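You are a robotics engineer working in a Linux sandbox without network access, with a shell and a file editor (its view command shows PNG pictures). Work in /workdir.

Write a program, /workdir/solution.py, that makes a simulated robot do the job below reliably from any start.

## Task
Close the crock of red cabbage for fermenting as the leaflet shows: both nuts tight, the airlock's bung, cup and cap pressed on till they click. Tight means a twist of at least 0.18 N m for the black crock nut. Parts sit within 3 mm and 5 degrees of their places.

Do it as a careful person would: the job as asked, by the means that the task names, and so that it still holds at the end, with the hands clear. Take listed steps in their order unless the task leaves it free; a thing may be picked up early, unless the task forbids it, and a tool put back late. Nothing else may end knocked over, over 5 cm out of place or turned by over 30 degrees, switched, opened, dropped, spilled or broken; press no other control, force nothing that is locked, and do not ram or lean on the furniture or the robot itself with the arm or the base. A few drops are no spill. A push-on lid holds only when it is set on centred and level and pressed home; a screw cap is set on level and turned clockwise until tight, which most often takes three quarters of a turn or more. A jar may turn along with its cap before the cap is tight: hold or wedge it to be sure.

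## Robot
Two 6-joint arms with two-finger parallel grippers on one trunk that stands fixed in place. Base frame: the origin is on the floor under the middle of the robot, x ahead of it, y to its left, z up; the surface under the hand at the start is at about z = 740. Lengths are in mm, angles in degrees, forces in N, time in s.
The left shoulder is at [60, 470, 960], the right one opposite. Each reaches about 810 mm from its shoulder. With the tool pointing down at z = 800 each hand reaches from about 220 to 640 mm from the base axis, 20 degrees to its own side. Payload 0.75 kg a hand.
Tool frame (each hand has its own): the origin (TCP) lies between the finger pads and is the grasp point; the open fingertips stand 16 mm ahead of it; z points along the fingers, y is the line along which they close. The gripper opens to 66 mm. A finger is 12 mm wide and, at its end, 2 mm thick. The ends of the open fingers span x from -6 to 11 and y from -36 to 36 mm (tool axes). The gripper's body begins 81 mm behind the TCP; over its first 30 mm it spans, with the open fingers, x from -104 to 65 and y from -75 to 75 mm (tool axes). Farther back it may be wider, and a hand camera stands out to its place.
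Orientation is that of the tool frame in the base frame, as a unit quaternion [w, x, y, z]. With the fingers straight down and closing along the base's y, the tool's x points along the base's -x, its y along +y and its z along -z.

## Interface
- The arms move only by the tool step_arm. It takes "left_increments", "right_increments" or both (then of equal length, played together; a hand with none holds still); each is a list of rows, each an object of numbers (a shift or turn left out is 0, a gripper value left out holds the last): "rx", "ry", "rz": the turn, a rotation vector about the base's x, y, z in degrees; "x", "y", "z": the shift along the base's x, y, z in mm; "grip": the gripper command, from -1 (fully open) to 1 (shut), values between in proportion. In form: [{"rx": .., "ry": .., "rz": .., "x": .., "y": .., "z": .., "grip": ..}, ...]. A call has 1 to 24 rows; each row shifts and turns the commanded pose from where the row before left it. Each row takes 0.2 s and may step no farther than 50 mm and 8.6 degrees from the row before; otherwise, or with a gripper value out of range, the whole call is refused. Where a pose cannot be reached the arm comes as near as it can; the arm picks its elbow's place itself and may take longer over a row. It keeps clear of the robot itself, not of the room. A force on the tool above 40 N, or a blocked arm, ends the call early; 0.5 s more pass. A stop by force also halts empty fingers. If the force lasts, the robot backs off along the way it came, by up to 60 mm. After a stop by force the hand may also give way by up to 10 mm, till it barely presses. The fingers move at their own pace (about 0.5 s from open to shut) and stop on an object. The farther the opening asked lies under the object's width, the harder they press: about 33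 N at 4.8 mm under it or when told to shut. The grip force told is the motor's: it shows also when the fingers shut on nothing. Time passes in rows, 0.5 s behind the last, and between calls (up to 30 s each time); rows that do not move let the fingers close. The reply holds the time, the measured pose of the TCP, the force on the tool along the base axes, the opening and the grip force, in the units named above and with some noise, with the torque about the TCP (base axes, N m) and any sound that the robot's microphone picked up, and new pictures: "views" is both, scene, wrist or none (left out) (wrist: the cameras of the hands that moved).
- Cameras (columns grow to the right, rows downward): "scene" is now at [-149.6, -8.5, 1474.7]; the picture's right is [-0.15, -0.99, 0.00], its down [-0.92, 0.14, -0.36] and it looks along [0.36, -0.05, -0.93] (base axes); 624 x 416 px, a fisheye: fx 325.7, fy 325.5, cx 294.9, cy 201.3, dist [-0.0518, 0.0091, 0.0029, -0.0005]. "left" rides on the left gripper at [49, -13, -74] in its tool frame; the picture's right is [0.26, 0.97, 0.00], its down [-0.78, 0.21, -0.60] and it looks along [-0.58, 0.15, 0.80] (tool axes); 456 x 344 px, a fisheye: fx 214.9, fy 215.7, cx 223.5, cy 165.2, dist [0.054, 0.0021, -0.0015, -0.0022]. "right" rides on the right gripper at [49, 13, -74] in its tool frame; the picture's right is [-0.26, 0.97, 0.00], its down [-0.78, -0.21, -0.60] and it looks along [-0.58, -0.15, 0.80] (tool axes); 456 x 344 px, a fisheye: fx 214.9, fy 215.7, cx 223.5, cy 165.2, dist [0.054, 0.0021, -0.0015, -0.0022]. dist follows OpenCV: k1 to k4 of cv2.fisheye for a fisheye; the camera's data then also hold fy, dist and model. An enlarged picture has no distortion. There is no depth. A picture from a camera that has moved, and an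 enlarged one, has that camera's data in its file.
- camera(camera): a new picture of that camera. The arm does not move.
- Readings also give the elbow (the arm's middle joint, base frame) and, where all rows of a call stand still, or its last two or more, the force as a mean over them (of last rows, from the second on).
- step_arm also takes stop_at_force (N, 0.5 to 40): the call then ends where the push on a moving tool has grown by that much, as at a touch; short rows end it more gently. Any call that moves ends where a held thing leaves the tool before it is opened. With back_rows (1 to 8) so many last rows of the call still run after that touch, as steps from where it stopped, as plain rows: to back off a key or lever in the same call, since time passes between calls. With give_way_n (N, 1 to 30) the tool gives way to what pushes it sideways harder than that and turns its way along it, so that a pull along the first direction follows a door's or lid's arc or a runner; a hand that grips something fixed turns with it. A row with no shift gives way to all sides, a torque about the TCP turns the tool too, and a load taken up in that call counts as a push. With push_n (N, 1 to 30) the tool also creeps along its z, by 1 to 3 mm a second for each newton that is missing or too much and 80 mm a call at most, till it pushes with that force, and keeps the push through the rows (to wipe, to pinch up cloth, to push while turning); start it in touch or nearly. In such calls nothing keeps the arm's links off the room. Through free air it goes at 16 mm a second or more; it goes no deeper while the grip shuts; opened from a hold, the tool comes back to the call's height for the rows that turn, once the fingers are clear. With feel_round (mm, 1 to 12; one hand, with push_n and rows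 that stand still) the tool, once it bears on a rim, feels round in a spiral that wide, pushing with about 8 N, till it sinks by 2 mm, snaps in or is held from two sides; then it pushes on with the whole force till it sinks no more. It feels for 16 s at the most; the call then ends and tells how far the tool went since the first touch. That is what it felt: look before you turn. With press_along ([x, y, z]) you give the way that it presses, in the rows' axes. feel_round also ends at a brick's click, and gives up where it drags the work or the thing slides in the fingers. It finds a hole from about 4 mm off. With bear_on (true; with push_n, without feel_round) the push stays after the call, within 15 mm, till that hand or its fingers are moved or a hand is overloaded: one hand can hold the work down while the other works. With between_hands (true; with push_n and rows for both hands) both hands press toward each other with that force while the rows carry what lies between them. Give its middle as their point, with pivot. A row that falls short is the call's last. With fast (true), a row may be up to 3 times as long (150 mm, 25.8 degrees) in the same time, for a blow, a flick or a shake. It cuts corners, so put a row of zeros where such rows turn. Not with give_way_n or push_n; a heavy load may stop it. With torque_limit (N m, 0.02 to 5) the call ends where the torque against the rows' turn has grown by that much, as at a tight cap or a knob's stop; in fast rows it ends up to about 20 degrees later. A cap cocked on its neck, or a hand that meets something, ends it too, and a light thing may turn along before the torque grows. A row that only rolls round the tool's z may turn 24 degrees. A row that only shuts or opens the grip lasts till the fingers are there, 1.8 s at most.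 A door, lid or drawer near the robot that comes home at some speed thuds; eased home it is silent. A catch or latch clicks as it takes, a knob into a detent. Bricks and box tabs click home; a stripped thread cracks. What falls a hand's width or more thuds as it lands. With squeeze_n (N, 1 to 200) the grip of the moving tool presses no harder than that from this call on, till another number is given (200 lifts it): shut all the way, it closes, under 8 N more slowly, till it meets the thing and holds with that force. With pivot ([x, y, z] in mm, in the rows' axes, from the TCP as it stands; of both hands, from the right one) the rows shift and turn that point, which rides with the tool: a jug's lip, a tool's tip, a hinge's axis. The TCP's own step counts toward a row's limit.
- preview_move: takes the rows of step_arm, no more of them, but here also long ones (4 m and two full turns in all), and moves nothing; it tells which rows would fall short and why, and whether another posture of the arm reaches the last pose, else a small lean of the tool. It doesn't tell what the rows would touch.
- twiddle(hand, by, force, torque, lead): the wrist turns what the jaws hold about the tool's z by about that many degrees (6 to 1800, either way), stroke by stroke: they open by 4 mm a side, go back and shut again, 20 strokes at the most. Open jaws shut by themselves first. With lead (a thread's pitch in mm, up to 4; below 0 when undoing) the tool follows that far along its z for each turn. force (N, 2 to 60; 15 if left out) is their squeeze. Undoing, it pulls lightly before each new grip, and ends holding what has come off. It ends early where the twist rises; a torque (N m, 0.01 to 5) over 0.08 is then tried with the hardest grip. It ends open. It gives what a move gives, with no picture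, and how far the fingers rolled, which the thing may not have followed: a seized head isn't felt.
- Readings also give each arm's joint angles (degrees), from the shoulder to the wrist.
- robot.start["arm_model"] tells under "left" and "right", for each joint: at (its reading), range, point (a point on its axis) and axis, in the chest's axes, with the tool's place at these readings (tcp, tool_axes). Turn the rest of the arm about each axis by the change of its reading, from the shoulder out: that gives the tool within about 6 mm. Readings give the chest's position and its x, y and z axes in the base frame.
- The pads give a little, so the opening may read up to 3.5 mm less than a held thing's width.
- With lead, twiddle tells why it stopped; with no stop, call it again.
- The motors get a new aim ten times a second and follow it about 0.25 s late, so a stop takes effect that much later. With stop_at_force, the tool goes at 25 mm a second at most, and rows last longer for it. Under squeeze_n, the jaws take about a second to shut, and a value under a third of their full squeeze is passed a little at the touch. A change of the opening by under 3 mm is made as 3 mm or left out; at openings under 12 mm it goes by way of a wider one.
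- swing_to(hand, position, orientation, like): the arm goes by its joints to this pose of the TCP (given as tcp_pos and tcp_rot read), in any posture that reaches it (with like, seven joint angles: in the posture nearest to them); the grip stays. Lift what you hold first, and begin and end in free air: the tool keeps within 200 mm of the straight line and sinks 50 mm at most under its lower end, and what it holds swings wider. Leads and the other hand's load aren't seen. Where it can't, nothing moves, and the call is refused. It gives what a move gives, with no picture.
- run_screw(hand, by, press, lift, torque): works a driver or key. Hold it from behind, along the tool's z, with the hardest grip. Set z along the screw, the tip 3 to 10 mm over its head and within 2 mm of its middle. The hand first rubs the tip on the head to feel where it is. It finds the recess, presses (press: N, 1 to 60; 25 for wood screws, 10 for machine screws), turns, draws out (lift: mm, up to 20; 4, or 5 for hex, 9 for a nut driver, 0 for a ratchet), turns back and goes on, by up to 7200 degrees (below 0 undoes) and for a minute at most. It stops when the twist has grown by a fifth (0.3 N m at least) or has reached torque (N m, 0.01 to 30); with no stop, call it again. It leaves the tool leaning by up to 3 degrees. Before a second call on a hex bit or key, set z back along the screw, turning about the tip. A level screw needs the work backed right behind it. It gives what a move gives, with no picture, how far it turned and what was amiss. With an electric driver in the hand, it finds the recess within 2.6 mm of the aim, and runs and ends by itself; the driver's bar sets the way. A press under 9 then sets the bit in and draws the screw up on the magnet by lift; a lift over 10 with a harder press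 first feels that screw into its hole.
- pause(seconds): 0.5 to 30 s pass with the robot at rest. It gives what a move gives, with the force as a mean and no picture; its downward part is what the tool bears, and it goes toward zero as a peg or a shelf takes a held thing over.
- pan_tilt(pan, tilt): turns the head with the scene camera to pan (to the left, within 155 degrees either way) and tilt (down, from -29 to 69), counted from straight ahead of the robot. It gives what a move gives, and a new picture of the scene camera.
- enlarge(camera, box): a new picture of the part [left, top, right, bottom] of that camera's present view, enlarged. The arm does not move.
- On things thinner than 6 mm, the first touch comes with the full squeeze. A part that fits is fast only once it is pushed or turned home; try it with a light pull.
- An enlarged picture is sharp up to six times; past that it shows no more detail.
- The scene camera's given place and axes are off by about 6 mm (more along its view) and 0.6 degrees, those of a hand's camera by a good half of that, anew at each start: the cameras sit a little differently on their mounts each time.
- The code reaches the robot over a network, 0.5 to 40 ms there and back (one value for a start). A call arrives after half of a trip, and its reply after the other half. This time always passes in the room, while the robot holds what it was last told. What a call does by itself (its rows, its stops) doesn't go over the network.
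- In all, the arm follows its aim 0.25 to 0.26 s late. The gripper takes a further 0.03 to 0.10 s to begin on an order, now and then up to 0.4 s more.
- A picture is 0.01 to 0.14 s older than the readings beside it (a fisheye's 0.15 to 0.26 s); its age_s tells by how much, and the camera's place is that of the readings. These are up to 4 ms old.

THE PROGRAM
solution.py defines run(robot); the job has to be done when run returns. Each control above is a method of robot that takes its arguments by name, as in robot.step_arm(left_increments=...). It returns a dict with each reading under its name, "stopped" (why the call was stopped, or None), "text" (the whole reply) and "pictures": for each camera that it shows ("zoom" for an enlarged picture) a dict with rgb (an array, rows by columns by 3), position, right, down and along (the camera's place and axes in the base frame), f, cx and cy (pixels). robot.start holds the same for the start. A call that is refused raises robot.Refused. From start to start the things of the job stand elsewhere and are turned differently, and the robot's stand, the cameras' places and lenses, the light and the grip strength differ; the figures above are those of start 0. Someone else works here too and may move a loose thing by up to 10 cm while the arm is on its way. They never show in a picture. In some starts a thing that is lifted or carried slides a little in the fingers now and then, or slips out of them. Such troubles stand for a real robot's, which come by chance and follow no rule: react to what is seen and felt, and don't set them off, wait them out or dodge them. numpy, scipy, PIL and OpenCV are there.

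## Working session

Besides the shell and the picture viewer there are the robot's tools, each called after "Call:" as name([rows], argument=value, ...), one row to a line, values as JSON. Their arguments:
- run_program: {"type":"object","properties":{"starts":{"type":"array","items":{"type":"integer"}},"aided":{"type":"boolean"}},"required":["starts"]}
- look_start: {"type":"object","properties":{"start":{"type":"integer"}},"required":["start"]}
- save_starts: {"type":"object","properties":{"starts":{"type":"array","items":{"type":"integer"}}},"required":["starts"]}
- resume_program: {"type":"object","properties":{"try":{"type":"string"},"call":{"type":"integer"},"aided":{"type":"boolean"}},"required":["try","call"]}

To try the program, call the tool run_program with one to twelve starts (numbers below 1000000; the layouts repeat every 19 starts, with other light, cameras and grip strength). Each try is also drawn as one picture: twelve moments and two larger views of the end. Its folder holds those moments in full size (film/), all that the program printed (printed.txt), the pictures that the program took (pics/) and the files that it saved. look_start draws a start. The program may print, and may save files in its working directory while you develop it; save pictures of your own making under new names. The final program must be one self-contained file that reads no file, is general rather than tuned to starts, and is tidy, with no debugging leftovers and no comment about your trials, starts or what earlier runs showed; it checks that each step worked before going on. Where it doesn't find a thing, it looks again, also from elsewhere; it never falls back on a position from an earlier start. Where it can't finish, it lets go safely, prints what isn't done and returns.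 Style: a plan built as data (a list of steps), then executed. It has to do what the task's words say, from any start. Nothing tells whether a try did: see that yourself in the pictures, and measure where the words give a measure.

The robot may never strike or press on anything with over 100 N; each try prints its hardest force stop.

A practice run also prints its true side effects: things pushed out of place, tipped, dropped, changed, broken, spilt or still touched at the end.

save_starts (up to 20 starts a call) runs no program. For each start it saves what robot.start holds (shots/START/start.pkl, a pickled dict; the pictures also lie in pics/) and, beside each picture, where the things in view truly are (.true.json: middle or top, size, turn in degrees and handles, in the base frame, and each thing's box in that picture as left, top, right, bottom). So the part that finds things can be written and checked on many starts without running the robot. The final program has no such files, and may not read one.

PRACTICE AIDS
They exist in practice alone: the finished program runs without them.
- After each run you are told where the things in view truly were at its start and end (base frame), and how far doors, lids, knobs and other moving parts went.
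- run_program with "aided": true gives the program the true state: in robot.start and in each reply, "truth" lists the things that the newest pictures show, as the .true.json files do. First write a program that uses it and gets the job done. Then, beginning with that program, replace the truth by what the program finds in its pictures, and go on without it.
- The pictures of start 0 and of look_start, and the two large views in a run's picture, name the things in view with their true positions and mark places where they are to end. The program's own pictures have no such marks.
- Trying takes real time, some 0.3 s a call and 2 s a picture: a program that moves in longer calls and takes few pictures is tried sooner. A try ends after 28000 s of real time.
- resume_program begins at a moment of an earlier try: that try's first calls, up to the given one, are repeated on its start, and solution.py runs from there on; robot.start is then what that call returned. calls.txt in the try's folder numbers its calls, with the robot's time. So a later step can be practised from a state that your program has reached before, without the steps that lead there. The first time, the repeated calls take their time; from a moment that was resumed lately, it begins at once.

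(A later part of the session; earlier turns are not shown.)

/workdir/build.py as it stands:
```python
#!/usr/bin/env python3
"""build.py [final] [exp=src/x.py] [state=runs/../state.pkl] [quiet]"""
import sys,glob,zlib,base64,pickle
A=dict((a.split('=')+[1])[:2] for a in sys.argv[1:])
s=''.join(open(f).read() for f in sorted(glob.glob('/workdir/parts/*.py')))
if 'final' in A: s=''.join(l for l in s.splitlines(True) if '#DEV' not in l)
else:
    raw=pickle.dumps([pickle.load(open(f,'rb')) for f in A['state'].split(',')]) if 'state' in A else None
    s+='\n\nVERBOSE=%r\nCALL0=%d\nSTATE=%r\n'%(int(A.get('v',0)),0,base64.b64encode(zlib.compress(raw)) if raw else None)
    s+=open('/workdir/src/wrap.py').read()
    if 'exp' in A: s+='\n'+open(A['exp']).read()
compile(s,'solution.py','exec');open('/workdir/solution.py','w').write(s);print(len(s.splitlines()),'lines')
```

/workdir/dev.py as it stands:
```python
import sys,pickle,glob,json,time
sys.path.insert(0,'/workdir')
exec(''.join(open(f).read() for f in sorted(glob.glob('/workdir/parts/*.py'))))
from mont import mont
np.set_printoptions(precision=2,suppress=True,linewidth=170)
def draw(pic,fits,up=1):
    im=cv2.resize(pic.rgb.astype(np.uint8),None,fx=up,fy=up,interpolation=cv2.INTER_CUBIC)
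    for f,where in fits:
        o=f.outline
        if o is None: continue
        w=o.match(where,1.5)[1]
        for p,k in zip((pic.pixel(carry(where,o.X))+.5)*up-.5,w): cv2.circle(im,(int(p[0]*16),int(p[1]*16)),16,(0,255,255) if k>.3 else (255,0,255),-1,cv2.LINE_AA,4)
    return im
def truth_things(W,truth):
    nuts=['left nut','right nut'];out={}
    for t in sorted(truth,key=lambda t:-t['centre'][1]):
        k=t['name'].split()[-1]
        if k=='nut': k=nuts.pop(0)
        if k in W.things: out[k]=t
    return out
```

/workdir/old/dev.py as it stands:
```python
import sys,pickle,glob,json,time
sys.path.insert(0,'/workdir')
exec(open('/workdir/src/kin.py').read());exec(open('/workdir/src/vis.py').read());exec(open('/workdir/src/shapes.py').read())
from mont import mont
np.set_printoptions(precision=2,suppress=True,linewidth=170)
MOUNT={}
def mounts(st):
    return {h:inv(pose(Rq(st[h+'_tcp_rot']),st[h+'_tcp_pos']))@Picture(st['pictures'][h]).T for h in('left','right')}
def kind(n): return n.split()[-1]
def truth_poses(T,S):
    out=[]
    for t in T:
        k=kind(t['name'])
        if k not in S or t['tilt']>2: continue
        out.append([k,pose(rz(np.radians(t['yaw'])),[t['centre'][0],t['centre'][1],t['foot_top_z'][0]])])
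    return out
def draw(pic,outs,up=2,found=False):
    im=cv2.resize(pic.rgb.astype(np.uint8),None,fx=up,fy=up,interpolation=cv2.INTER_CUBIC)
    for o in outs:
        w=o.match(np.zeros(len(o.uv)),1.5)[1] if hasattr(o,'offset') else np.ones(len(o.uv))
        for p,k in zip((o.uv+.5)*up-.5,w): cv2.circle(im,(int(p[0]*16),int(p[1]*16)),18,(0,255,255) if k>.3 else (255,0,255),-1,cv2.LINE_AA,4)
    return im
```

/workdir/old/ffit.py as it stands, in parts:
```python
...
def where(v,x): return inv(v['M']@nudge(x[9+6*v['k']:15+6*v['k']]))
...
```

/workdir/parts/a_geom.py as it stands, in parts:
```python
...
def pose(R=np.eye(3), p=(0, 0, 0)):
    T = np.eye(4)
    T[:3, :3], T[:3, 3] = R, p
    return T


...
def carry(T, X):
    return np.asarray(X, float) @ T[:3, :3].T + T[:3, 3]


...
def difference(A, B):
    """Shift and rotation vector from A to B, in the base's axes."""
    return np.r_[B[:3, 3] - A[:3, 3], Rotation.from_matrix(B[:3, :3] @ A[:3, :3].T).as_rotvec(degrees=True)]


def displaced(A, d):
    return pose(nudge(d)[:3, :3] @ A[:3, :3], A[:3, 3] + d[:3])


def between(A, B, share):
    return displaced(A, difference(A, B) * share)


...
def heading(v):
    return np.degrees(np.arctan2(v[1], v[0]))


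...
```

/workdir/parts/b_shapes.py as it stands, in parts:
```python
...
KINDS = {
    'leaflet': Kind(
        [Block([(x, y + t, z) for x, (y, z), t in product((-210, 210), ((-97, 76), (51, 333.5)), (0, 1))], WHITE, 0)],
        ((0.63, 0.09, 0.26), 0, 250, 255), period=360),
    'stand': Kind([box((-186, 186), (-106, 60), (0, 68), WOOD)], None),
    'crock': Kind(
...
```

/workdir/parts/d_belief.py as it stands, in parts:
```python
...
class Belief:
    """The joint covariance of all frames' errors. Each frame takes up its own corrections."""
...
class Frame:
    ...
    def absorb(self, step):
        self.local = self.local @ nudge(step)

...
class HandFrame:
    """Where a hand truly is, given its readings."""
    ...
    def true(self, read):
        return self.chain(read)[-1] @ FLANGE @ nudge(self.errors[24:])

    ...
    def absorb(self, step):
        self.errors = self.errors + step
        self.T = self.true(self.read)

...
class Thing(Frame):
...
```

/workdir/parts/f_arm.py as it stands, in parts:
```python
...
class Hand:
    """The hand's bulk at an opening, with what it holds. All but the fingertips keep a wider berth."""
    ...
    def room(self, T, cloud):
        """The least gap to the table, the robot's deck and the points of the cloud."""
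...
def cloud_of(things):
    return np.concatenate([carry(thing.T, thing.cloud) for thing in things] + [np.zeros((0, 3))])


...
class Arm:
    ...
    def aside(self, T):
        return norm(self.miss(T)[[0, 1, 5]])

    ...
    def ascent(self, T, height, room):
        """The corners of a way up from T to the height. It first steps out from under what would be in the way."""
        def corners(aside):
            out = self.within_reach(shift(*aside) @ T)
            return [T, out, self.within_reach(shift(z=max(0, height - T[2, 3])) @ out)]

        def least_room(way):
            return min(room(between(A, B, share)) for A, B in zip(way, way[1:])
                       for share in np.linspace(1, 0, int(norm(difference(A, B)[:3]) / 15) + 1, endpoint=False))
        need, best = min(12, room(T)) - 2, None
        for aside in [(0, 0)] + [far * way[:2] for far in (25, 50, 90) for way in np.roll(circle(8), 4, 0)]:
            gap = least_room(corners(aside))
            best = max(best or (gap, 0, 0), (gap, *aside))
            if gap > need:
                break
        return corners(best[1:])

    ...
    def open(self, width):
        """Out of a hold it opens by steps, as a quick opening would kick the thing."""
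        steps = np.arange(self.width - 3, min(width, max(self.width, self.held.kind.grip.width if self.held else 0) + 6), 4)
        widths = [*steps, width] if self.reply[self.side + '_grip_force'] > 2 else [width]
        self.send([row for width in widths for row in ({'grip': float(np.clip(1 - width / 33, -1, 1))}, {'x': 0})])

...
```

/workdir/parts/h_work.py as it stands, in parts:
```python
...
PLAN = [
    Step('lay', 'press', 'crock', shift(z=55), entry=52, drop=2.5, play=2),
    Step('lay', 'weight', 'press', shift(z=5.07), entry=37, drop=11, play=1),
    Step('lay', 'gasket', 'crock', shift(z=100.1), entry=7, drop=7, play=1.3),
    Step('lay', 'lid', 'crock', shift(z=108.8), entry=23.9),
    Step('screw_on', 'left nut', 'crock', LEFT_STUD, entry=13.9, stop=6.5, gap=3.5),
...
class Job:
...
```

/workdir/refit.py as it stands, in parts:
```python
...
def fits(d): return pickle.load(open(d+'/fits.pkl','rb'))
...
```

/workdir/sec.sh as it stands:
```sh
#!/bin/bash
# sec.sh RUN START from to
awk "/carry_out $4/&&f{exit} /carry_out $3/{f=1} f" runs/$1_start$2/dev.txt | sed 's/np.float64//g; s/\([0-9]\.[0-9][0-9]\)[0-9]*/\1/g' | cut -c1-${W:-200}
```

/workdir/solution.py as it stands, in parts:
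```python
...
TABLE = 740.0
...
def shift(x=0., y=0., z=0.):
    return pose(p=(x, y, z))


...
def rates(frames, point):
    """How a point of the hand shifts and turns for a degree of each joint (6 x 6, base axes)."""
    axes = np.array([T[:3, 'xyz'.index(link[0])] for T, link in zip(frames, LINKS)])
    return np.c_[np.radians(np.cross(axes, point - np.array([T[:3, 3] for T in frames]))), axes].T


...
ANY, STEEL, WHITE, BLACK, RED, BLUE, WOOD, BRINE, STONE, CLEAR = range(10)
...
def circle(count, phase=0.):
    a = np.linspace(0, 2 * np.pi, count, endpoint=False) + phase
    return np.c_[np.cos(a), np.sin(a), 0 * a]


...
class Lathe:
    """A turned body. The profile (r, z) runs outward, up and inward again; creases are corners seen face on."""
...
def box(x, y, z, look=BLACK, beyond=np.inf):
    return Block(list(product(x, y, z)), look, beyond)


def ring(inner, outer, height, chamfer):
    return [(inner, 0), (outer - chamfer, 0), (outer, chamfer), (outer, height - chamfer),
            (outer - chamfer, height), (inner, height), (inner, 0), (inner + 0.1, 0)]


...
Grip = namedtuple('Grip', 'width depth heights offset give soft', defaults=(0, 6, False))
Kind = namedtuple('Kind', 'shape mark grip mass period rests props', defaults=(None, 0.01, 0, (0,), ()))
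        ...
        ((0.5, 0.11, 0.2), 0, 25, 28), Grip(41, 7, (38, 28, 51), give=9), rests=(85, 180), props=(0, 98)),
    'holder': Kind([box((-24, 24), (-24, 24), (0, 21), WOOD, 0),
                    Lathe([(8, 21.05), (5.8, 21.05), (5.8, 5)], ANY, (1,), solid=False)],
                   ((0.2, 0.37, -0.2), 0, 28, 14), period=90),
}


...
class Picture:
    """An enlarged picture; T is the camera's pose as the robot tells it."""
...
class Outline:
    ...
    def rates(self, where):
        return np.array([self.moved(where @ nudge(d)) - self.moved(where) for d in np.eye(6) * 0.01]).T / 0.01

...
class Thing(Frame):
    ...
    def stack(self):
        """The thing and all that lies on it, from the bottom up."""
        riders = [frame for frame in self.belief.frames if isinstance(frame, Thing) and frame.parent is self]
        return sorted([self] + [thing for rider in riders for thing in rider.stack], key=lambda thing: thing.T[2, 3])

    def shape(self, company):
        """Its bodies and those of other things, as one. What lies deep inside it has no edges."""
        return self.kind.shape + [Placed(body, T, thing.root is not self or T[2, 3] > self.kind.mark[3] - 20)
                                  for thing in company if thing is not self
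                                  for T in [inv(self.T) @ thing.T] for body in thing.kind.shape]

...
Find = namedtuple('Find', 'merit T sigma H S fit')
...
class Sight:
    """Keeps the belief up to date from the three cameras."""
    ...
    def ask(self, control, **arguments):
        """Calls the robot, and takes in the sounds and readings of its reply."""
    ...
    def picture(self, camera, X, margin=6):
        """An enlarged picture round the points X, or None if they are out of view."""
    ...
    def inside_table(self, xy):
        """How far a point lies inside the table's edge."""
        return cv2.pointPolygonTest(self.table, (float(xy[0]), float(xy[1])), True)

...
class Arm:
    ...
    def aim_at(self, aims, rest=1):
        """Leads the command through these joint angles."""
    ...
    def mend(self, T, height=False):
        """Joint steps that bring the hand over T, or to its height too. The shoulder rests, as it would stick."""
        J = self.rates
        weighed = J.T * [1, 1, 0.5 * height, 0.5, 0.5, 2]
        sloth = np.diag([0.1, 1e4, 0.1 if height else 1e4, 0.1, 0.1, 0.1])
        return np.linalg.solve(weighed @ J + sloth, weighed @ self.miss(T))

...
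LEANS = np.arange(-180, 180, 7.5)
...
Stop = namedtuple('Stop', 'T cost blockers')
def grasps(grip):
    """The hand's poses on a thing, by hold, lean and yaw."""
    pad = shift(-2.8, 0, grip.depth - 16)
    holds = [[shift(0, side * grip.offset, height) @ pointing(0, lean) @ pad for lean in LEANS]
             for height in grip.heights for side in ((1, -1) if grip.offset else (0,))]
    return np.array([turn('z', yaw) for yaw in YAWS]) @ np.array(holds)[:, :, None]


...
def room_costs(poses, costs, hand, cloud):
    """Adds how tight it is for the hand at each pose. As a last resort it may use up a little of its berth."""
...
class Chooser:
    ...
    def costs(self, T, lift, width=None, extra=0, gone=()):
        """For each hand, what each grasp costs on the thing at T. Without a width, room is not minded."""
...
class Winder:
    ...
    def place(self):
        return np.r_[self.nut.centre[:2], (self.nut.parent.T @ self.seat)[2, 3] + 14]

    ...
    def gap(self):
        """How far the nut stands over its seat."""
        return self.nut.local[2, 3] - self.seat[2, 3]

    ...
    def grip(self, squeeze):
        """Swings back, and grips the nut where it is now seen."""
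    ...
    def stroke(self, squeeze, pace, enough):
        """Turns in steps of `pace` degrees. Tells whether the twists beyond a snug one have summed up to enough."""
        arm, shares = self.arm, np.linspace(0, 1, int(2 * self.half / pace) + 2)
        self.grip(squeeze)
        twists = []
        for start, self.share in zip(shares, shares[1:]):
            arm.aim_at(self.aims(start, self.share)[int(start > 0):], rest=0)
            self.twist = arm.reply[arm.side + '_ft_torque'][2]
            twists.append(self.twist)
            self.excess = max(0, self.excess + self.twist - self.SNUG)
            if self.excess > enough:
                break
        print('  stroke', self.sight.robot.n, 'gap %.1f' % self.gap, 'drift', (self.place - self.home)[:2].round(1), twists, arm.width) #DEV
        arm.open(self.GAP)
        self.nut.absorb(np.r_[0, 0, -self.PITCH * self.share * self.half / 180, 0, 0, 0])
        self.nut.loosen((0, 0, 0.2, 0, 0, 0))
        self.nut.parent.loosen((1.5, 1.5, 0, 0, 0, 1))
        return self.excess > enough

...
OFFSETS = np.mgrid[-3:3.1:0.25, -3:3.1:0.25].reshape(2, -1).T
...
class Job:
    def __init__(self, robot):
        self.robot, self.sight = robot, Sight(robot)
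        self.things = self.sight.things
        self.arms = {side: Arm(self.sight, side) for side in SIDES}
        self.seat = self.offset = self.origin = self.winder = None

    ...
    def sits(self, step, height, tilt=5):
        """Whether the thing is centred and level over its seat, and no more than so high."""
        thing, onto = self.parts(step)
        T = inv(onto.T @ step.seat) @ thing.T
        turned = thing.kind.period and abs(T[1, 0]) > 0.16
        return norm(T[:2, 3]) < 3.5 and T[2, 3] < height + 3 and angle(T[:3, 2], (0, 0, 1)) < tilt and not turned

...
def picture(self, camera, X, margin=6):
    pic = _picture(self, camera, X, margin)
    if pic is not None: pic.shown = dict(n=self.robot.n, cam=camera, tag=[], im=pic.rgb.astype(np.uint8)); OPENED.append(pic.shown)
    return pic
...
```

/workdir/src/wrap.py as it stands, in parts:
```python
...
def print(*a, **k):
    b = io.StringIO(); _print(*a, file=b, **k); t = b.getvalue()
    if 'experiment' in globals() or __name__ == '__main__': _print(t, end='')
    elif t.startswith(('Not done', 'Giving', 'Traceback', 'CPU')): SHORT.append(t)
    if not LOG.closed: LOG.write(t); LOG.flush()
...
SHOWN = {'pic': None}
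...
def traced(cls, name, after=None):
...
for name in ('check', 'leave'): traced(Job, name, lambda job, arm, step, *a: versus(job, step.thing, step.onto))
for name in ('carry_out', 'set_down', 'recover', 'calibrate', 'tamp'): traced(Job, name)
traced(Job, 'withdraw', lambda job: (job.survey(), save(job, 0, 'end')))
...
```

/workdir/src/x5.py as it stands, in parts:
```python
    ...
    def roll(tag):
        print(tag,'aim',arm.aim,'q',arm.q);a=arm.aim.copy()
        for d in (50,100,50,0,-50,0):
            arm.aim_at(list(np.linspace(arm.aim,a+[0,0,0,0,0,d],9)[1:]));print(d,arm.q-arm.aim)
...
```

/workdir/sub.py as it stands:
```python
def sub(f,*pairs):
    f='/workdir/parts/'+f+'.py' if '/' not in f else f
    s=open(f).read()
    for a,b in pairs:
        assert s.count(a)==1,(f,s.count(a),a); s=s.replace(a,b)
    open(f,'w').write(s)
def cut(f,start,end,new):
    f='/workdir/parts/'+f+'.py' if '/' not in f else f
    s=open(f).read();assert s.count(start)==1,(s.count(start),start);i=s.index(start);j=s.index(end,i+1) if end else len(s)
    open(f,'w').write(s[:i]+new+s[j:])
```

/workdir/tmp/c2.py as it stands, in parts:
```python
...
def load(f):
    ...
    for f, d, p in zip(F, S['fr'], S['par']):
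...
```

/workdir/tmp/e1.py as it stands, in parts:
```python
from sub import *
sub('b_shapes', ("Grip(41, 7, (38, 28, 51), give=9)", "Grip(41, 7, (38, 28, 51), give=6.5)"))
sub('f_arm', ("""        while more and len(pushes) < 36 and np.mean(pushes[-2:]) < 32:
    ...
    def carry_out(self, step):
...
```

```bash
cd /workdir && python3 - <<'EOF'
s=open('src/wrap.py').read()
s=s.replace("""for name in ('carry_out', 'set_down',""","""_advance = Job.advance
Job.carry_out = lambda job, step: _advance(job)
traced(Job, 'carry_out')
def advance(job):
    step = PLAN[min(job.to_do)]
    if step is SHOWN.get('step'): return _advance(job)
    SHOWN['step'] = step
    job.carry_out(step)
Job.advance = advance
for name in ('set_down',""")
open('src/wrap.py','w').write(s)
EOF
grep -n "SHOWN" src/wrap.py | head -20; python3 build.py v=1; W=220 ./sec.sh 051 1038 gasket lid | grep -n -B8 -A3 MOVED; W=220 ./sec.sh 051 1043 lid left | grep -n -B8 -A3 MOVED
```

```text
36:SHOWN = {'pic': None}
64:        SHOWN = pic.shown
66:        FITS.append(dict(n=SHOWN['n'], cam=camera, name=thing.name, a=(a[:1] or (None,)) + ([t.name for t in a[1]] if a[1:] else [],), q=fit.quality, S=self.last_S, f=pic.f, c=pic.c, snap=snap))
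67:        if not SHOWN['tag']: cv2.imwrite('p%04d.jpg' % SHOWN['n'], pic.rgb[..., ::-1].astype(np.uint8), [1, 95, cv2.IMWRITE_JPEG_SAMPLING_FACTOR, cv2.IMWRITE_JPEG_SAMPLING_FACTOR_444])
68:        SHOWN['tag'].append('%s:%.2f' % (thing.name[:3].upper() if a[1:] and len(a[1]) > 1 else thing.name[:3], fit.quality) + ('(%.1f,%.1f)' % (norm(fit.nudge[:3]), norm(fit.nudge[3:])) if fit.quality > GOOD_FIT else ''))
72:                cv2.circle(SHOWN['im'], (int(p[0] * 16), int(p[1] * 16)), 14, (0, 255, 255) if k > .3 else (255, 0, 255), -1, cv2.LINE_AA, 4)
133:    if step is SHOWN.get('step'): return _advance(job)
134:    SHOWN['step'] = step
2069 lines
5-   vs truth: crock [1, -5, 0] t0/0; press [2, -4, 0] t0/0; weight [2, -5, 1] t0/0; gasket [2, -4, 0] t0/0; lid [1, -6, 0] t0/0; float [1, -4, 0] t0/0; nut [1, -4, 0] t0/0; nut [1, -4, 0] t0/0; bung [1, -4, 0] t0/0; cup [
6->> 342 pick left gasket
7-   v0347 left gas:0.78(2.5,0.7)
8-   v0350 left gas:0.82(0.5,0.2)
9-   v0357 left gas:0.75(0.5,0.2)
10-gripped gasket 9.7 33.2
11-   v0367 left gas:0.57(2.1,0.8)
12-   vs truth: gasket [1, -2, 0] t0/0 @[606.0, 205.0, 783.0] [778.0, 788.0]
13:   MOVED leaflet [766.0, -35.0, 943.0] -> [771.0, -41.0, 943.0] between 368 and 369
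14->> 370 check left gasket
15-offset [-1.09  0.17 47.32  0.58  1.49 -0.59]
16-   v0371 scene gas:0.83(1.7,0.7) CRO:0.84(1.1,0.1)
6-   vs truth: crock [5, 1, 0] t0/0; press [5, 1, 0] t0/0; weight [6, 1, 0] t0/0; gasket [5, 1, 0] t0/0; lid [4, -1, 0] t0/0; float [5, 1, 0] t0/0; nut [5, 1, 0] t0/0; nut [5, 1, 0] t0/0; bung [4, 1, 0] t0/0; cup [4, 1, 1]
7->> 312 pick right lid
8-   v0318 right lid:0.90(3.1,0.6)
9-   v0321 right lid:0.88(0.8,0.2)
10-   v0328 right lid:0.71(1.5,0.3)
11-gripped lid 45.5 27.9
12-   v0331 right lid:0.49(1.4,0.8)
13-   vs truth: lid [3, -2, 0] t0/0 @[514.0, -169.0, 795.0] [781.0, 809.0]
14:   MOVED leaflet [685.0, 64.0, 943.0] -> [684.0, 68.0, 943.0] between 332 and 333
15->> 335 check right lid
16-offset [ 0.24  2.78 66.65  0.08 -0.16  0.55]
17-   v0336 scene lid:0.77(3.3,0.3) CRO:0.60(0.3,0.1)
```

```bash
cd /workdir && cat lg.py; python3 - <<'EOF'
import pickle
for run,a,b in (('051_start1038',366,372),('051_start1043',329,337)):
    L=pickle.load(open('runs/%s/log.pkl'%run,'rb'))
    print(run)
    for n,name,k,r in L:
        if a<=n<=b:
            s='left' if '1038' in run else 'right'
            print(n,name,len(k.get(s+'_increments',[])),r.get(s+'_tcp_pos'),r.get(s+'_force'),r.get('t'),[ (t['name'],t['centre'],t.get('yaw')) for t in r.get('truth') or [] if 'leaf' in t['name'] or 'crock'==t['name'].split()[-1]])
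EOF
ls runs/051_start1038 | head -30; grep -i -A6 "side eff" runs/051_start1038/*.txt | head
```

```text
import pickle,sys,numpy as np
np.set_printoptions(precision=1,suppress=True,linewidth=220,sign=' ')
d,side,a,b=sys.argv[1],sys.argv[2],int(sys.argv[3]),int(sys.argv[4])
L=pickle.load(open(f'runs/{d}/log.pkl','rb'))
for n,name,k,r in L:
    if a<=n<=b and side+'_tcp_pos' in r and name not in('enlarge',):
        rows=k.get(side+'_increments') or []
        inc=np.sum([[x.get(c,0) for c in('x','y','z','rx','ry','rz')] for x in rows] or [[0]*6],0)
        q=np.delete(r[side+'_joint angles'],2)
        print(n,name[:4],len(rows),'inc',inc,'p',np.array(r[side+'_tcp_pos']),'q',q,'F',np.array(r[side+'_force']),'w',r[side+'_gripper_width'],*([np.round(r[side+'_ft_torque'],2).tolist()] if len(sys.argv)>5 else []))
051_start1038
366 step_arm 8 [539.0, 211.2, 800.0] [9.9, -3.0, -6.8] 452.0 [('red cabbage crock', [575.0, -30.0, 806.0], -90.0), ('fermenting crock leaflet', [766.0, -35.0, 943.0], -90.0)]
367 enlarge 0 None None None [('red cabbage crock', [575.0, -30.0, 806.0], -90.0), ('fermenting crock leaflet', [766.0, -35.0, 943.0], -90.0)]
368 swing_to 0 [538.8, 211.2, 800.2] [7.7, -1.7, -5.8] 453.1 [('red cabbage crock', [575.0, -30.0, 806.0], -90.0), ('fermenting crock leaflet', [766.0, -35.0, 943.0], -90.0)]
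369 step_arm 24 [506.6, -32.0, 947.1] [-11.4, 9.8, -0.9] 458.5 [('red cabbage crock', [575.0, -30.0, 806.0], -90.0), ('fermenting crock leaflet', [771.0, -41.0, 943.0], -92.0)]
370 step_arm 6 [506.4, -32.7, 913.8] [1.4, -0.4, 2.7] 460.2 [('red cabbage crock', [575.0, -30.0, 806.0], -90.0), ('fermenting crock leaflet', [771.0, -41.0, 943.0], -92.0)]
371 enlarge 0 None None None [('red cabbage crock', [575.0, -30.0, 806.0], -90.0), ('fermenting crock leaflet', [771.0, -41.0, 943.0], -92.0)]
372 enlarge 0 None None None [('red cabbage crock', [575.0, -30.0, 806.0], -90.0), ('fermenting crock leaflet', [771.0, -41.0, 943.0], -92.0)]
051_start1043
329 step_arm 4 [505.6, -163.0, 768.7] [-4.1, -4.9, 4.4] 345.2 [('red cabbage crock', [477.0, 95.0, 806.0], -89.0), ('fermenting crock leaflet', [685.0, 64.0, 943.0], -89.0)]
330 step_arm 8 [505.8, -162.5, 810.0] [8.5, 8.3, -7.0] 347.4 [('red cabbage crock', [477.0, 95.0, 806.0], -89.0), ('fermenting crock leaflet', [685.0, 64.0, 943.0], -89.0)]
331 enlarge 0 None None None [('red cabbage crock', [477.0, 95.0, 806.0], -89.0), ('fermenting crock leaflet', [685.0, 64.0, 943.0], -89.0)]
332 swing_to 0 [504.9, -163.1, 809.8] [3.1, 3.2, -7.0] 348.6 [('red cabbage crock', [477.0, 95.0, 806.0], -89.0), ('fermenting crock leaflet', [685.0, 64.0, 943.0], -89.0)]
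333 step_arm 24 [500.4, -115.0, 1016.7] [-9.3, -10.2, -4.3] 354.2 [('red cabbage crock', [477.0, 95.0, 806.0], -89.0), ('fermenting crock leaflet', [684.0, 68.0, 943.0], -89.0)]
334 step_arm 24 [472.8, 96.0, 947.7] [2.9, 3.1, 1.9] 359.5 [('red cabbage crock', [477.0, 95.0, 806.0], -89.0), ('fermenting crock leaflet', [684.0, 68.0, 943.0], -89.0)]
335 step_arm 2 [472.7, 95.9, 947.2] [2.0, 1.4, 1.3] 360.4 [('red cabbage crock', [477.0, 95.0, 806.0], -89.0), ('fermenting crock leaflet', [684.0, 68.0, 943.0], -89.0)]
336 enlarge 0 None None None [('red cabbage crock', [477.0, 95.0, 806.0], -89.0), ('fermenting crock leaflet', [684.0, 68.0, 943.0], -89.0)]
337 enlarge 0 None None None [('red cabbage crock', [477.0, 95.0, 806.0], -89.0), ('fermenting crock leaflet', [684.0, 68.0, 943.0], -89.0)]
calls.txt
dev.txt
film
film.png
fits.pkl
log.pkl
p0027.jpg
p0035.jpg
p0038.jpg
p0042.jpg
p0045.jpg
p0055.jpg
p0058.jpg
p0062.jpg
p0065.jpg
p0069.jpg
p0070.jpg
p0075.jpg
p0078.jpg
p0085.jpg
p0091.jpg
p0104.jpg
p0106.jpg
p0110.jpg
p0111.jpg
p0116.jpg
p0119.jpg
p0125.jpg
p0128.jpg
p0141.jpg
```

```bash
cd /workdir && cat tmp/c2.py | head -30; cat > tmp/k1.py <<'EOF'
import pickle,sys,numpy as np
sys.argv=['x']
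exec(''.join(open(f).read() for f in sorted(__import__('glob').glob('parts/*.py'))))
np.set_printoptions(precision=1,suppress=True,linewidth=200)
for run,call,side,name in (('051_start1038',369,'left','gasket'),('051_start1043',333,'right','lid')):
    L={l[0]:l for l in pickle.load(open('runs/%s/log.pkl'%run,'rb'))}
    F=[f for f in pickle.load(open('runs/%s/fits.pkl'%run,'rb')) if f['n']<call][-1]
    sn=F['snap']; B=Belief(); h=HandFrame(B,side,sn['hands'][side][0]); h.errors=sn['hands'][side][1]; h.load=sn['hands'][side][2]; h.absorb(0)
    th=Thing(B,name,KINDS[name]); th.local=inv(h.T)@sn['things'][name][0]
    lf=Thing(B,'leaflet',KINDS['leaflet']); lf.local=sn['things']['leaflet'][0]
    st=Thing(B,'stand',KINDS['stand']); st.local=sn['things']['stand'][0]
    print(run,'leaflet believed',carry(lf.T,[0,-23,204.75]),heading(lf.T[:2,0]),'thing',sn['things'][name][0][:3,3],heading(sn['things'][name][0][:2,0]))
    k=L[call-1][2]; T=pose(Rotation.from_quat(np.roll(k['orientation'],-1)).as_matrix(),k['position'])
    off=inv(T)@h.read
    hand=Hand(10 if name=='gasket' else 46,th)
    for row in L[call][2][side+'_increments']:
        T=displaced(T,np.array([row.get(c,0) for c in ('x','y','z','rx','ry','rz')]))
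        W=h.true(T); X=carry(W@th.local,th.cloud)
        print(W[:3,3],'room leaflet %.0f stand %.0f'%(hand.room(W,cloud_of([lf])),hand.room(W,cloud_of([st]))),'thing-leaflet %.0f'%cKDTree(cloud_of([lf])).query(X)[0].min())
EOF
python3 tmp/k1.py
```

```text
from dev import *
class _R: pass
_r=_R();_r.start=pickle.load(open('/workdir/shots/0/start.pkl','rb'))
def load(f):
    S=pickle.load(open(f,'rb'));W=Sight(_r);F=W.belief.frames
    W.belief.P, W.table, W.mounts, W.widths = S['P'], S['table'], S['mounts'], S['widths']
    for f, d, p in zip(F, S['fr'], S['par']):
        f.__dict__.update(d)
        if isinstance(f, HandFrame): f.absorb(0)
        else: f.parent = None if p is None else F[p]
    return W
if __name__=='__main__':
  W=load('runs/050_start1034/state_0380_carry_out.pkl')
  step=PLAN[3];th=W.things['lid'];goal=W.things['crock'].T@step.seat
  for k in range(4):
    w=Chooser(W,th,goal,36).best();T=w.thing.T@w.grasp
    print(w.cost,w.side,w.thing.name,w.goal is goal,joints(w.side,T),joints(w.side,W.hands[w.side].reading_for(T)))
    w.thing.tried.append((w.side,T))
  th.tried=[];c=Chooser(W,th,goal,36);print(c.hop(c.picks,c.puts,goal).cost,{s:(c.picks[s].min(),c.puts[s].min()) for s in SIDES})
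051_start1038 leaflet believed [744.1 -41.2 945.1] -87.7111736710973 thing [608.3 201.6 777.3] 0.5045272443041581
[541.5 200.7 823.5] room leaflet 2 stand 0 thing-leaflet 11
[541.5 200.7 823.5] room leaflet 2 stand 0 thing-leaflet 11
[540.8 201.2 838.2] room leaflet -2 stand 15 thing-leaflet 3
[540.1 201.4 852.5] room leaflet 1 stand 29 thing-leaflet 6
[539.4 201.6 866.8] room leaflet -1 stand 43 thing-leaflet 8
[538.7 201.8 881. ] room leaflet -0 stand 122 thing-leaflet 11
[540.  201.4 897.6] room leaflet 10 stand 138 thing-leaflet 20
[539.3 201.7 911.9] room leaflet 12 stand 152 thing-leaflet 28
[538.5 201.9 926.2] room leaflet 18 stand 167 thing-leaflet 35
[537.7 202.1 940.5] room leaflet 23 stand 181 thing-leaflet 42
[536.9 202.4 954.8] room leaflet 31 stand 195 thing-leaflet 48
[536.2 202.6 969.1] room leaflet 37 stand 210 thing-leaflet 53
[535.9 197.3 969.1] room leaflet 37 stand 210 thing-leaflet 52
[538.4 186.3 949.4] room leaflet 24 stand 190 thing-leaflet 39
[540.4 168.3 948.9] room leaflet 22 stand 189 thing-leaflet 33
[541.8 144.3 948.4] room leaflet 22 stand 188 thing-leaflet 31
[541.5 115.6 948.2] room leaflet 22 stand 187 thing-leaflet 31
[538.8  84.  948.3] room leaflet 25 stand 188 thing-leaflet 35
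[533.4  51.9 948.7] room leaflet 30 stand 188 thing-leaflet 41
[526.1  21.8 949.5] room leaflet 35 stand 190 thing-leaflet 49
[517.8  -4.1 950.4] room leaflet 45 stand 191 thing-leaflet 58
[510.3 -23.9 951.3] room leaflet 191 stand 191 thing-leaflet 66
[505.  -36.3 952. ] room leaflet 191 stand 191 thing-leaflet 71
[503.1 -40.5 952.2] room leaflet 191 stand 191 thing-leaflet 73
051_start1043 leaflet believed [666.3  63.4 945.3] -90.22425383441094 thing [ 515.7 -171.4  780.6] 4.702641674222457
[ 517.7 -163.1  839.8] room leaflet -12 stand 5 thing-leaflet 3
[ 517.7 -163.1  839.8] room leaflet -12 stand 5 thing-leaflet 3
[ 516.8 -164.1  854.7] room leaflet -9 stand 19 thing-leaflet 2
[ 516.3 -164.7  869.3] room leaflet -11 stand 34 thing-leaflet 3
[ 515.7 -165.3  883.9] room leaflet -7 stand 49 thing-leaflet 3
[ 516.7 -164.2  901.2] room leaflet 3 stand 124 thing-leaflet 3
[ 516.  -164.9  915.8] room leaflet 3 stand 139 thing-leaflet 3
[ 515.4 -165.5  930.4] room leaflet 9 stand 154 thing-leaflet 11
[ 514.8 -166.2  945.1] room leaflet 14 stand 168 thing-leaflet 18
[ 514.1 -166.9  959.7] room leaflet 26 stand 183 thing-leaflet 29
[ 513.5 -167.5  974.3] room leaflet 29 stand 192 thing-leaflet 34
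[ 512.8 -168.2  988.9] room leaflet 31 stand 191 thing-leaflet 43
[ 512.1 -168.9 1003.5] room leaflet 41 stand 206 thing-leaflet 50
[ 511.5 -169.6 1018.1] room leaflet 44 stand 207 thing-leaflet 58
[ 510.8 -170.3 1032.7] room leaflet 206 stand 206 thing-leaflet 66
[ 510.1 -171.  1047.3] room leaflet 212 stand 212 thing-leaflet 75
[ 509.5 -171.6 1061.8] room leaflet 212 stand 212 thing-leaflet 82
[ 509.4 -170.6 1061.4] room leaflet 211 stand 211 thing-leaflet 82
[ 509.5 -166.3 1060.4] room leaflet 210 stand 210 thing-leaflet 80
[ 511.5 -158.6 1039.3] room leaflet 209 stand 209 thing-leaflet 66
[ 511.1 -151.3 1036.8] room leaflet 205 stand 205 thing-leaflet 63
[ 510.5 -142.  1033.8] room leaflet 52 stand 201 thing-leaflet 64
[ 509.6 -131.  1030.6] room leaflet 39 stand 197 thing-leaflet 62
[ 508.4 -118.2 1027.5] room leaflet 32 stand 193 thing-leaflet 62
```

```bash
cd /workdir && cat > tmp/e2.py <<'EOF'
from sub import *
sub('f_arm',
("""        \"\"\"The corners of a way up from T to the height. It first steps out from under what would be in the way.\"\"\"
""", """        \"\"\"The corners of a way up from T to the height that soon gains room. If need be, it first steps aside.\"\"\"
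"""),
("""        def least_room(way):
            return min(room(between(A, B, share)) for A, B in zip(way, way[1:])
                       for share in np.linspace(1, 0, int(norm(difference(A, B)[:3]) / 15) + 1, endpoint=False))
        need, best = min(12, room(T)) - 2, None
""", """        def spare(way):
            poses = [between(A, B, share) for A, B in zip(way, way[1:])
                     for share in np.linspace(1, 0, int(norm(difference(A, B)[:3]) / 15) + 1, endpoint=False)]
            return min(room(at) - min(10, first - 2 + norm((at - T)[:3, 3]) / 3) for at in poses)
        first, best = room(T), None
"""),
("""            gap = least_room(corners(aside))
""", """            gap = spare(corners(aside))
"""),
("""            if gap > need:
                break
        return corners""", """            if gap > 0:
                break
        return corners"""))
EOF
./py tmp/e2.py; cat > tmp/k2.py <<'EOF'
import pickle,sys,numpy as np
exec(''.join(open(f).read() for f in sorted(__import__('glob').glob('parts/*.py'))))
np.set_printoptions(precision=1,suppress=True,linewidth=200)
for run,call,side,name in (('051_start1038',369,'left','gasket'),('051_start1043',333,'right','lid')):
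    F=[f for f in pickle.load(open('runs/%s/fits.pkl'%run,'rb')) if f['n']<call][-1]
    sn=F['snap']; B=Belief(); h=HandFrame(B,side,sn['hands'][side][0]); h.errors=sn['hands'][side][1]; h.load=sn['hands'][side][2]; h.absorb(0)
    th=Thing(B,name,KINDS[name]); th.local=inv(h.T)@sn['things'][name][0]
    O=[]
    for k,(T,p) in sn['things'].items():
        if k!=name:
            t=Thing(B,k,KINDS[k.split()[-1]]); t.local=T; O.append(t)
    a=object.__new__(Arm); a.side=side
    room=partial(Hand(10 if name=='gasket' else 46,th).room,cloud=cloud_of(O))
    way=a.ascent(h.T,970,room); print([W[:3,3] for W in way],[round(room(between(A,C,s))) for A,C in zip(way,way[1:]) for s in np.linspace(0,1,8)])
EOF
python3 tmp/k2.py
```

```text
[array([535.1, 203.6, 796.8]), array([499.7, 239. , 796.8]), array([499.7, 239. , 970. ])] [-4, -4, 1, 6, 11, 16, 21, 26, 26, 11, 11, 19, 28, 38, 185, 209]
[array([ 512. , -168.4,  810.7]), array([ 512. , -258.4,  810.7]), array([ 512. , -258.4,  970. ])] [-12, -10, 2, 10, 10, 10, 17, 29, 29, 28, 27, 26, 26, 26, 26, 32]
```

```bash
cd /workdir && cat > tmp/e3.py <<'EOF'
from sub import *
sub('g_wind',
("""        twists = []
""", """        twists = [] #DEV
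"""),
("""            self.twist = arm.reply[arm.side + '_ft_torque'][2]
            twists.append(self.twist)
            self.excess = max(0, self.excess + self.twist - self.SNUG)
""", """            twist = arm.reply[arm.side + '_ft_torque'][2]
            twists.append(twist) #DEV
            self.excess = max(0, self.excess + twist - self.SNUG)
"""))
sub('h_work',
("""        self.robot, self.sight = robot, Sight(robot)
""", """        self.robot = robot #DEV
        self.sight = Sight(robot)
"""))
EOF
./py tmp/e3.py; python3 build.py final; awk 'length>120{print FILENAME": "FNR": "length}' solution.py | wc -l;  awk 'length>120{print FNR": "$0}' solution.py; python3 -m pyflakes solution.py 2>&1 | head; grep -n "print\|VERBOSE" solution.py
```

```text
1904 lines
21
311: # period: the turn that changes nothing (0: any). rests, props: its tilts when lying free, and when held up by something.
339:     'gasket': Kind([Lathe(ring(67, 76.9, 8.6, 0.5), RED)], ((-0.3, 0.82, -0.48), 66, 78, 6), Grip(10, 3, (7,), 72), 0.04),
340:     'weight': Kind([Lathe(ring(10.7, 27, 24, 1.8)[:7], STONE)], ((0.08, 0.18, 0.17), 0, 30, 16), Grip(54, 8, (14,)), 0.12,
352:     'float': Kind([Lathe([(0, 0), (11, 0), (11, 35.5), (8.5, 38), (0, 38)], WHITE, (3,))], ((0.55, 0.13, 0.19), 0, 15, 20),
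356:                 (18.2, 60), (16.8, 60), (16.8, 20), (0, 20)], CLEAR), Lathe([(5, 20), (5, 62), (0, 62)], CLEAR, drawn=False)],
781:         pic = Picture(self.ask('enlarge', camera=camera, box=[int(v) for v in (*low, *high)])['pictures']['zoom'], camera)
902:         grid = np.stack(np.meshgrid(np.arange(150, 900 + 2 * outer, cell), np.arange(-750, 750, cell), [TABLE + height]), -1)[:, :, 0]
921:             if self.inside_table(X) > -thing.overhang - 13 and not taken and all(norm(other.centre - X) > 16 for other in twins):
926:         """Yields the good fits of the thing about X, in every way that it may lie. Where it was missed, they count less."""
927:         kind, zoom = thing.kind, self.picture(camera, np.r_[circle(8), [[0, 0, 0.7], [0, 0, -0.7]]] * (thing.radius + 12) + X)
932:                 sigma = np.r_[[4 + thing.radius / 10] * 2, [2.5 if propped else 0.2] * 3, 14 if lying or kind.period else 0.1]
940:                     yield Find(fit.quality + bonus - tilt / 2500 - 0.03 * lying * propped - 0.2 * misses, T, sigma, H, S, fit)
1150:                 self.aim_at([self.aim - 2 * self.SOFTNESS * np.degrees(self.rates[2]) / 1000 + 0.7 * self.mend(T)], rest=0)
1236:         steps = np.arange(self.width - 3, min(width, max(self.width, self.held.kind.grip.width if self.held else 0) + 6), 4)
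1310:         self.puts = self.costs(goal, lift, self.grip.width + 7, np.where(abs(LEANS) < 70, (LEANS / 40) ** 2, np.inf)[:, None])
1342:         """Places on the table that a hand fit to pick and one fit to put both reach. Much smaller things may make way."""
1361:                     found.append(Stop(shift(*xy) @ T, 1.5 + 8 / (gap[gap > 11].min() - 8) + 2.5 * len(blockers), blockers))
1372:         bare = room_costs(alone @ self.grasps, np.zeros(self.grasps.shape[:3]), Hand(width), carry(alone, self.thing.cloud))
1609:         """Searches the table for a thing that is not clearly seen in its place. If it is there, its steps are due again."""
1758:                 odds *= 1 - 0.9 * np.exp(-(norm(OFFSETS - (inv(onto.T) @ thing.T - step.seat)[:2, 3], axis=1) / 1.5) ** 4)
1774:         """Lets go, and sees that the thing sits. In doubt it looks again from the head, there and all over the table."""
python3.13: No module named pyflakes
1867:                print('Trouble:', trouble)
1898:        print('Giving up:', trouble)
1902:        print('Not done: take the hands clear')
1904:        print('Not done:', PLAN[number].action.replace('_', ' '), 'the', PLAN[number].thing)
```

```bash
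cd /workdir && cat > tmp/e4.py <<'EOF'
from sub import *
sub('b_shapes',
("""# period: the turn that changes nothing (0: any). rests, props: its tilts when lying free, and when held up by something.
""", """# period: the turn that changes nothing (0: any). rests, props: its tilts when it lies free, and when it is held up.
"""),
("""    'gasket': Kind([Lathe(ring(67, 76.9, 8.6, 0.5), RED)], ((-0.3, 0.82, -0.48), 66, 78, 6), Grip(10, 3, (7,), 72), 0.04),
    'weight': Kind([Lathe(ring(10.7, 27, 24, 1.8)[:7], STONE)], ((0.08, 0.18, 0.17), 0, 30, 16), Grip(54, 8, (14,)), 0.12,
                   rests=(0, 90)),
    'cap': Kind([Lathe([(0, 0), (23, 0), (23, 19), (21, 21), (0, 21)], RED)], ((-0.43, 1.47, 0), 0, 25, 14),
                Grip(46, 7, (13,)), rests=(0, 90)),
""", """    'gasket': Kind(
        [Lathe(ring(67, 76.9, 8.6, 0.5), RED)],
        ((-0.3, 0.82, -0.48), 66, 78, 6), Grip(10, 3, (7,), 72), 0.04),
    'weight': Kind(
        [Lathe(ring(10.7, 27, 24, 1.8)[:7], STONE)],
        ((0.08, 0.18, 0.17), 0, 30, 16), Grip(54, 8, (14,)), 0.12, rests=(0, 90)),
    'cap': Kind(
        [Lathe([(0, 0), (23, 0), (23, 19), (21, 21), (0, 21)], RED)],
        ((-0.43, 1.47, 0), 0, 25, 14), Grip(46, 7, (13,)), rests=(0, 90)),
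"""),
("""    'float': Kind([Lathe([(0, 0), (11, 0), (11, 35.5), (8.5, 38), (0, 38)], WHITE, (3,))], ((0.55, 0.13, 0.19), 0, 15, 20),
                  Grip(22, 4, (34,)), rests=(0, 90)),
""", """    'float': Kind(
        [Lathe([(0, 0), (11, 0), (11, 35.5), (8.5, 38), (0, 38)], WHITE, (3,))],
        ((0.55, 0.13, 0.19), 0, 15, 20), Grip(22, 4, (34,)), rests=(0, 90)),
"""),
("""(0, 20)], CLEAR), Lathe([(5, 20), (5, 62), (0, 62)], CLEAR, drawn=False)],
""", """(0, 20)], CLEAR),
         Lathe([(5, 20), (5, 62), (0, 62)], CLEAR, drawn=False)],
"""),
("""    'holder': Kind([box((-24, 24), (-24, 24), (0, 21), WOOD, 0),
                    Lathe([(8, 21.05), (5.8, 21.05), (5.8, 5)], ANY, (1,), solid=False)],
                   ((0.2, 0.37, -0.2), 0, 28, 14), period=90),
""", """    'holder': Kind(
        [box((-24, 24), (-24, 24), (0, 21), WOOD, 0),
         Lathe([(8, 21.05), (5.8, 21.05), (5.8, 5)], ANY, (1,), solid=False)],
        ((0.2, 0.37, -0.2), 0, 28, 14), period=90),
"""))
sub('e_sight',
("""        pic = Picture(self.ask('enlarge', camera=camera, box=[int(v) for v in (*low, *high)])['pictures']['zoom'], camera)
""", """        reply = self.ask('enlarge', camera=camera, box=[int(v) for v in (*low, *high)])
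        pic = Picture(reply['pictures']['zoom'], camera)
"""),
("""        grid = np.stack(np.meshgrid(np.arange(150, 900 + 2 * outer, cell), np.arange(-750, 750, cell), [TABLE + height]), -1)[:, :, 0]
""", """        x, y = np.meshgrid(np.arange(150, 900 + 2 * outer, cell), np.arange(-750, 750, cell))
        grid = np.dstack([x, y, np.full(x.shape, TABLE + height)])
"""),
("""            if self.inside_table(X) > -thing.overhang - 13 and not taken and all(norm(other.centre - X) > 16 for other in twins):
""", """            taken = taken or any(norm(other.centre - X) <= 16 for other in twins)
            if self.inside_table(X) > -thing.overhang - 13 and not taken:
"""),
("""        \"\"\"Yields the good fits of the thing about X, in every way that it may lie. Where it was missed, they count less.\"\"\"
        kind, zoom = thing.kind, self.picture(camera, np.r_[circle(8), [[0, 0, 0.7], [0, 0, -0.7]]] * (thing.radius + 12) + X)
""", """        \"\"\"Yields the thing's good fits about X, in every way that it may lie. Where it was missed, they count less.\"\"\"
        kind = thing.kind
        zoom = self.picture(camera, np.r_[circle(8), [[0, 0, 0.7], [0, 0, -0.7]]] * (thing.radius + 12) + X)
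"""),
("""                sigma = np.r_[[4 + thing.radius / 10] * 2, [2.5 if propped else 0.2] * 3, 14 if lying or kind.period else 0.1]
""", """                sigma = np.r_[[4 + thing.radius / 10] * 2, [2.5 if propped else 0.2] * 3,
                              14 if lying or kind.period else 0.1]
"""),
("""                    yield Find(fit.quality + bonus - tilt / 2500 - 0.03 * lying * propped - 0.2 * misses, T, sigma, H, S, fit)
""", """                    merit = fit.quality + bonus - tilt / 2500 - 0.03 * lying * propped - 0.2 * misses
                    yield Find(merit, T, sigma, H, S, fit)
"""))
sub('f_arm',
("""            try:
                self.aim_at([self.aim - 2 * self.SOFTNESS * np.degrees(self.rates[2]) / 1000 + 0.7 * self.mend(T)], rest=0)
""", """            harder = -2 * self.SOFTNESS * np.degrees(self.rates[2]) / 1000
            try:
                self.aim_at([self.aim + harder + 0.7 * self.mend(T)], rest=0)
"""),
("""        steps = np.arange(self.width - 3, min(width, max(self.width, self.held.kind.grip.width if self.held else 0) + 6), 4)
""", """        free = max(self.width, self.held.kind.grip.width if self.held else 0) + 6
        steps = np.arange(self.width - 3, min(width, free), 4)
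"""))
sub('g_choose',
("""        self.puts = self.costs(goal, lift, self.grip.width + 7, np.where(abs(LEANS) < 70, (LEANS / 40) ** 2, np.inf)[:, None])
""", """        leaning = np.where(abs(LEANS) < 70, (LEANS / 40) ** 2, np.inf)[:, None]
        self.puts = self.costs(goal, lift, self.grip.width + 7, leaning)
"""),
("""        \"\"\"Places on the table that a hand fit to pick and one fit to put both reach. Much smaller things may make way.\"\"\"
""", """        \"\"\"Places on the table that a hand fit to pick and one fit to put both reach. Small things may make way.\"\"\"
"""),
("""                    found.append(Stop(shift(*xy) @ T, 1.5 + 8 / (gap[gap > 11].min() - 8) + 2.5 * len(blockers), blockers))
""", """                    cost = 1.5 + 8 / (gap[gap > 11].min() - 8) + 2.5 * len(blockers)
                    found.append(Stop(shift(*xy) @ T, cost, blockers))
"""),
("""        bare = room_costs(alone @ self.grasps, np.zeros(self.grasps.shape[:3]), Hand(width), carry(alone, self.thing.cloud))
""", """        poses = alone @ self.grasps
        bare = room_costs(poses, np.zeros(poses.shape[:-2]), Hand(width), carry(alone, self.thing.cloud))
"""))
sub('h_work',
("""        \"\"\"Searches the table for a thing that is not clearly seen in its place. If it is there, its steps are due again.\"\"\"
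""", """        \"\"\"Searches the table for a thing not clearly seen in its place. If it is there, its steps are due again.\"\"\"
"""),
("""                odds *= 1 - 0.9 * np.exp(-(norm(OFFSETS - (inv(onto.T) @ thing.T - step.seat)[:2, 3], axis=1) / 1.5) ** 4)
""", """                landed = (inv(onto.T) @ thing.T - step.seat)[:2, 3]
                odds *= 1 - 0.9 * np.exp(-(norm(OFFSETS - landed, axis=1) / 1.5) ** 4)
"""),
("""        \"\"\"Lets go, and sees that the thing sits. In doubt it looks again from the head, there and all over the table.\"\"\"
""", """        \"\"\"Lets go, and sees that the thing sits. In doubt it looks again from the head.\"\"\"
"""))
EOF
./py tmp/e4.py; python3 build.py final; awk 'length>120{print FNR": "$0}' solution.py; python3 build.py v=1
```

```text
1923 lines
2090 lines
```

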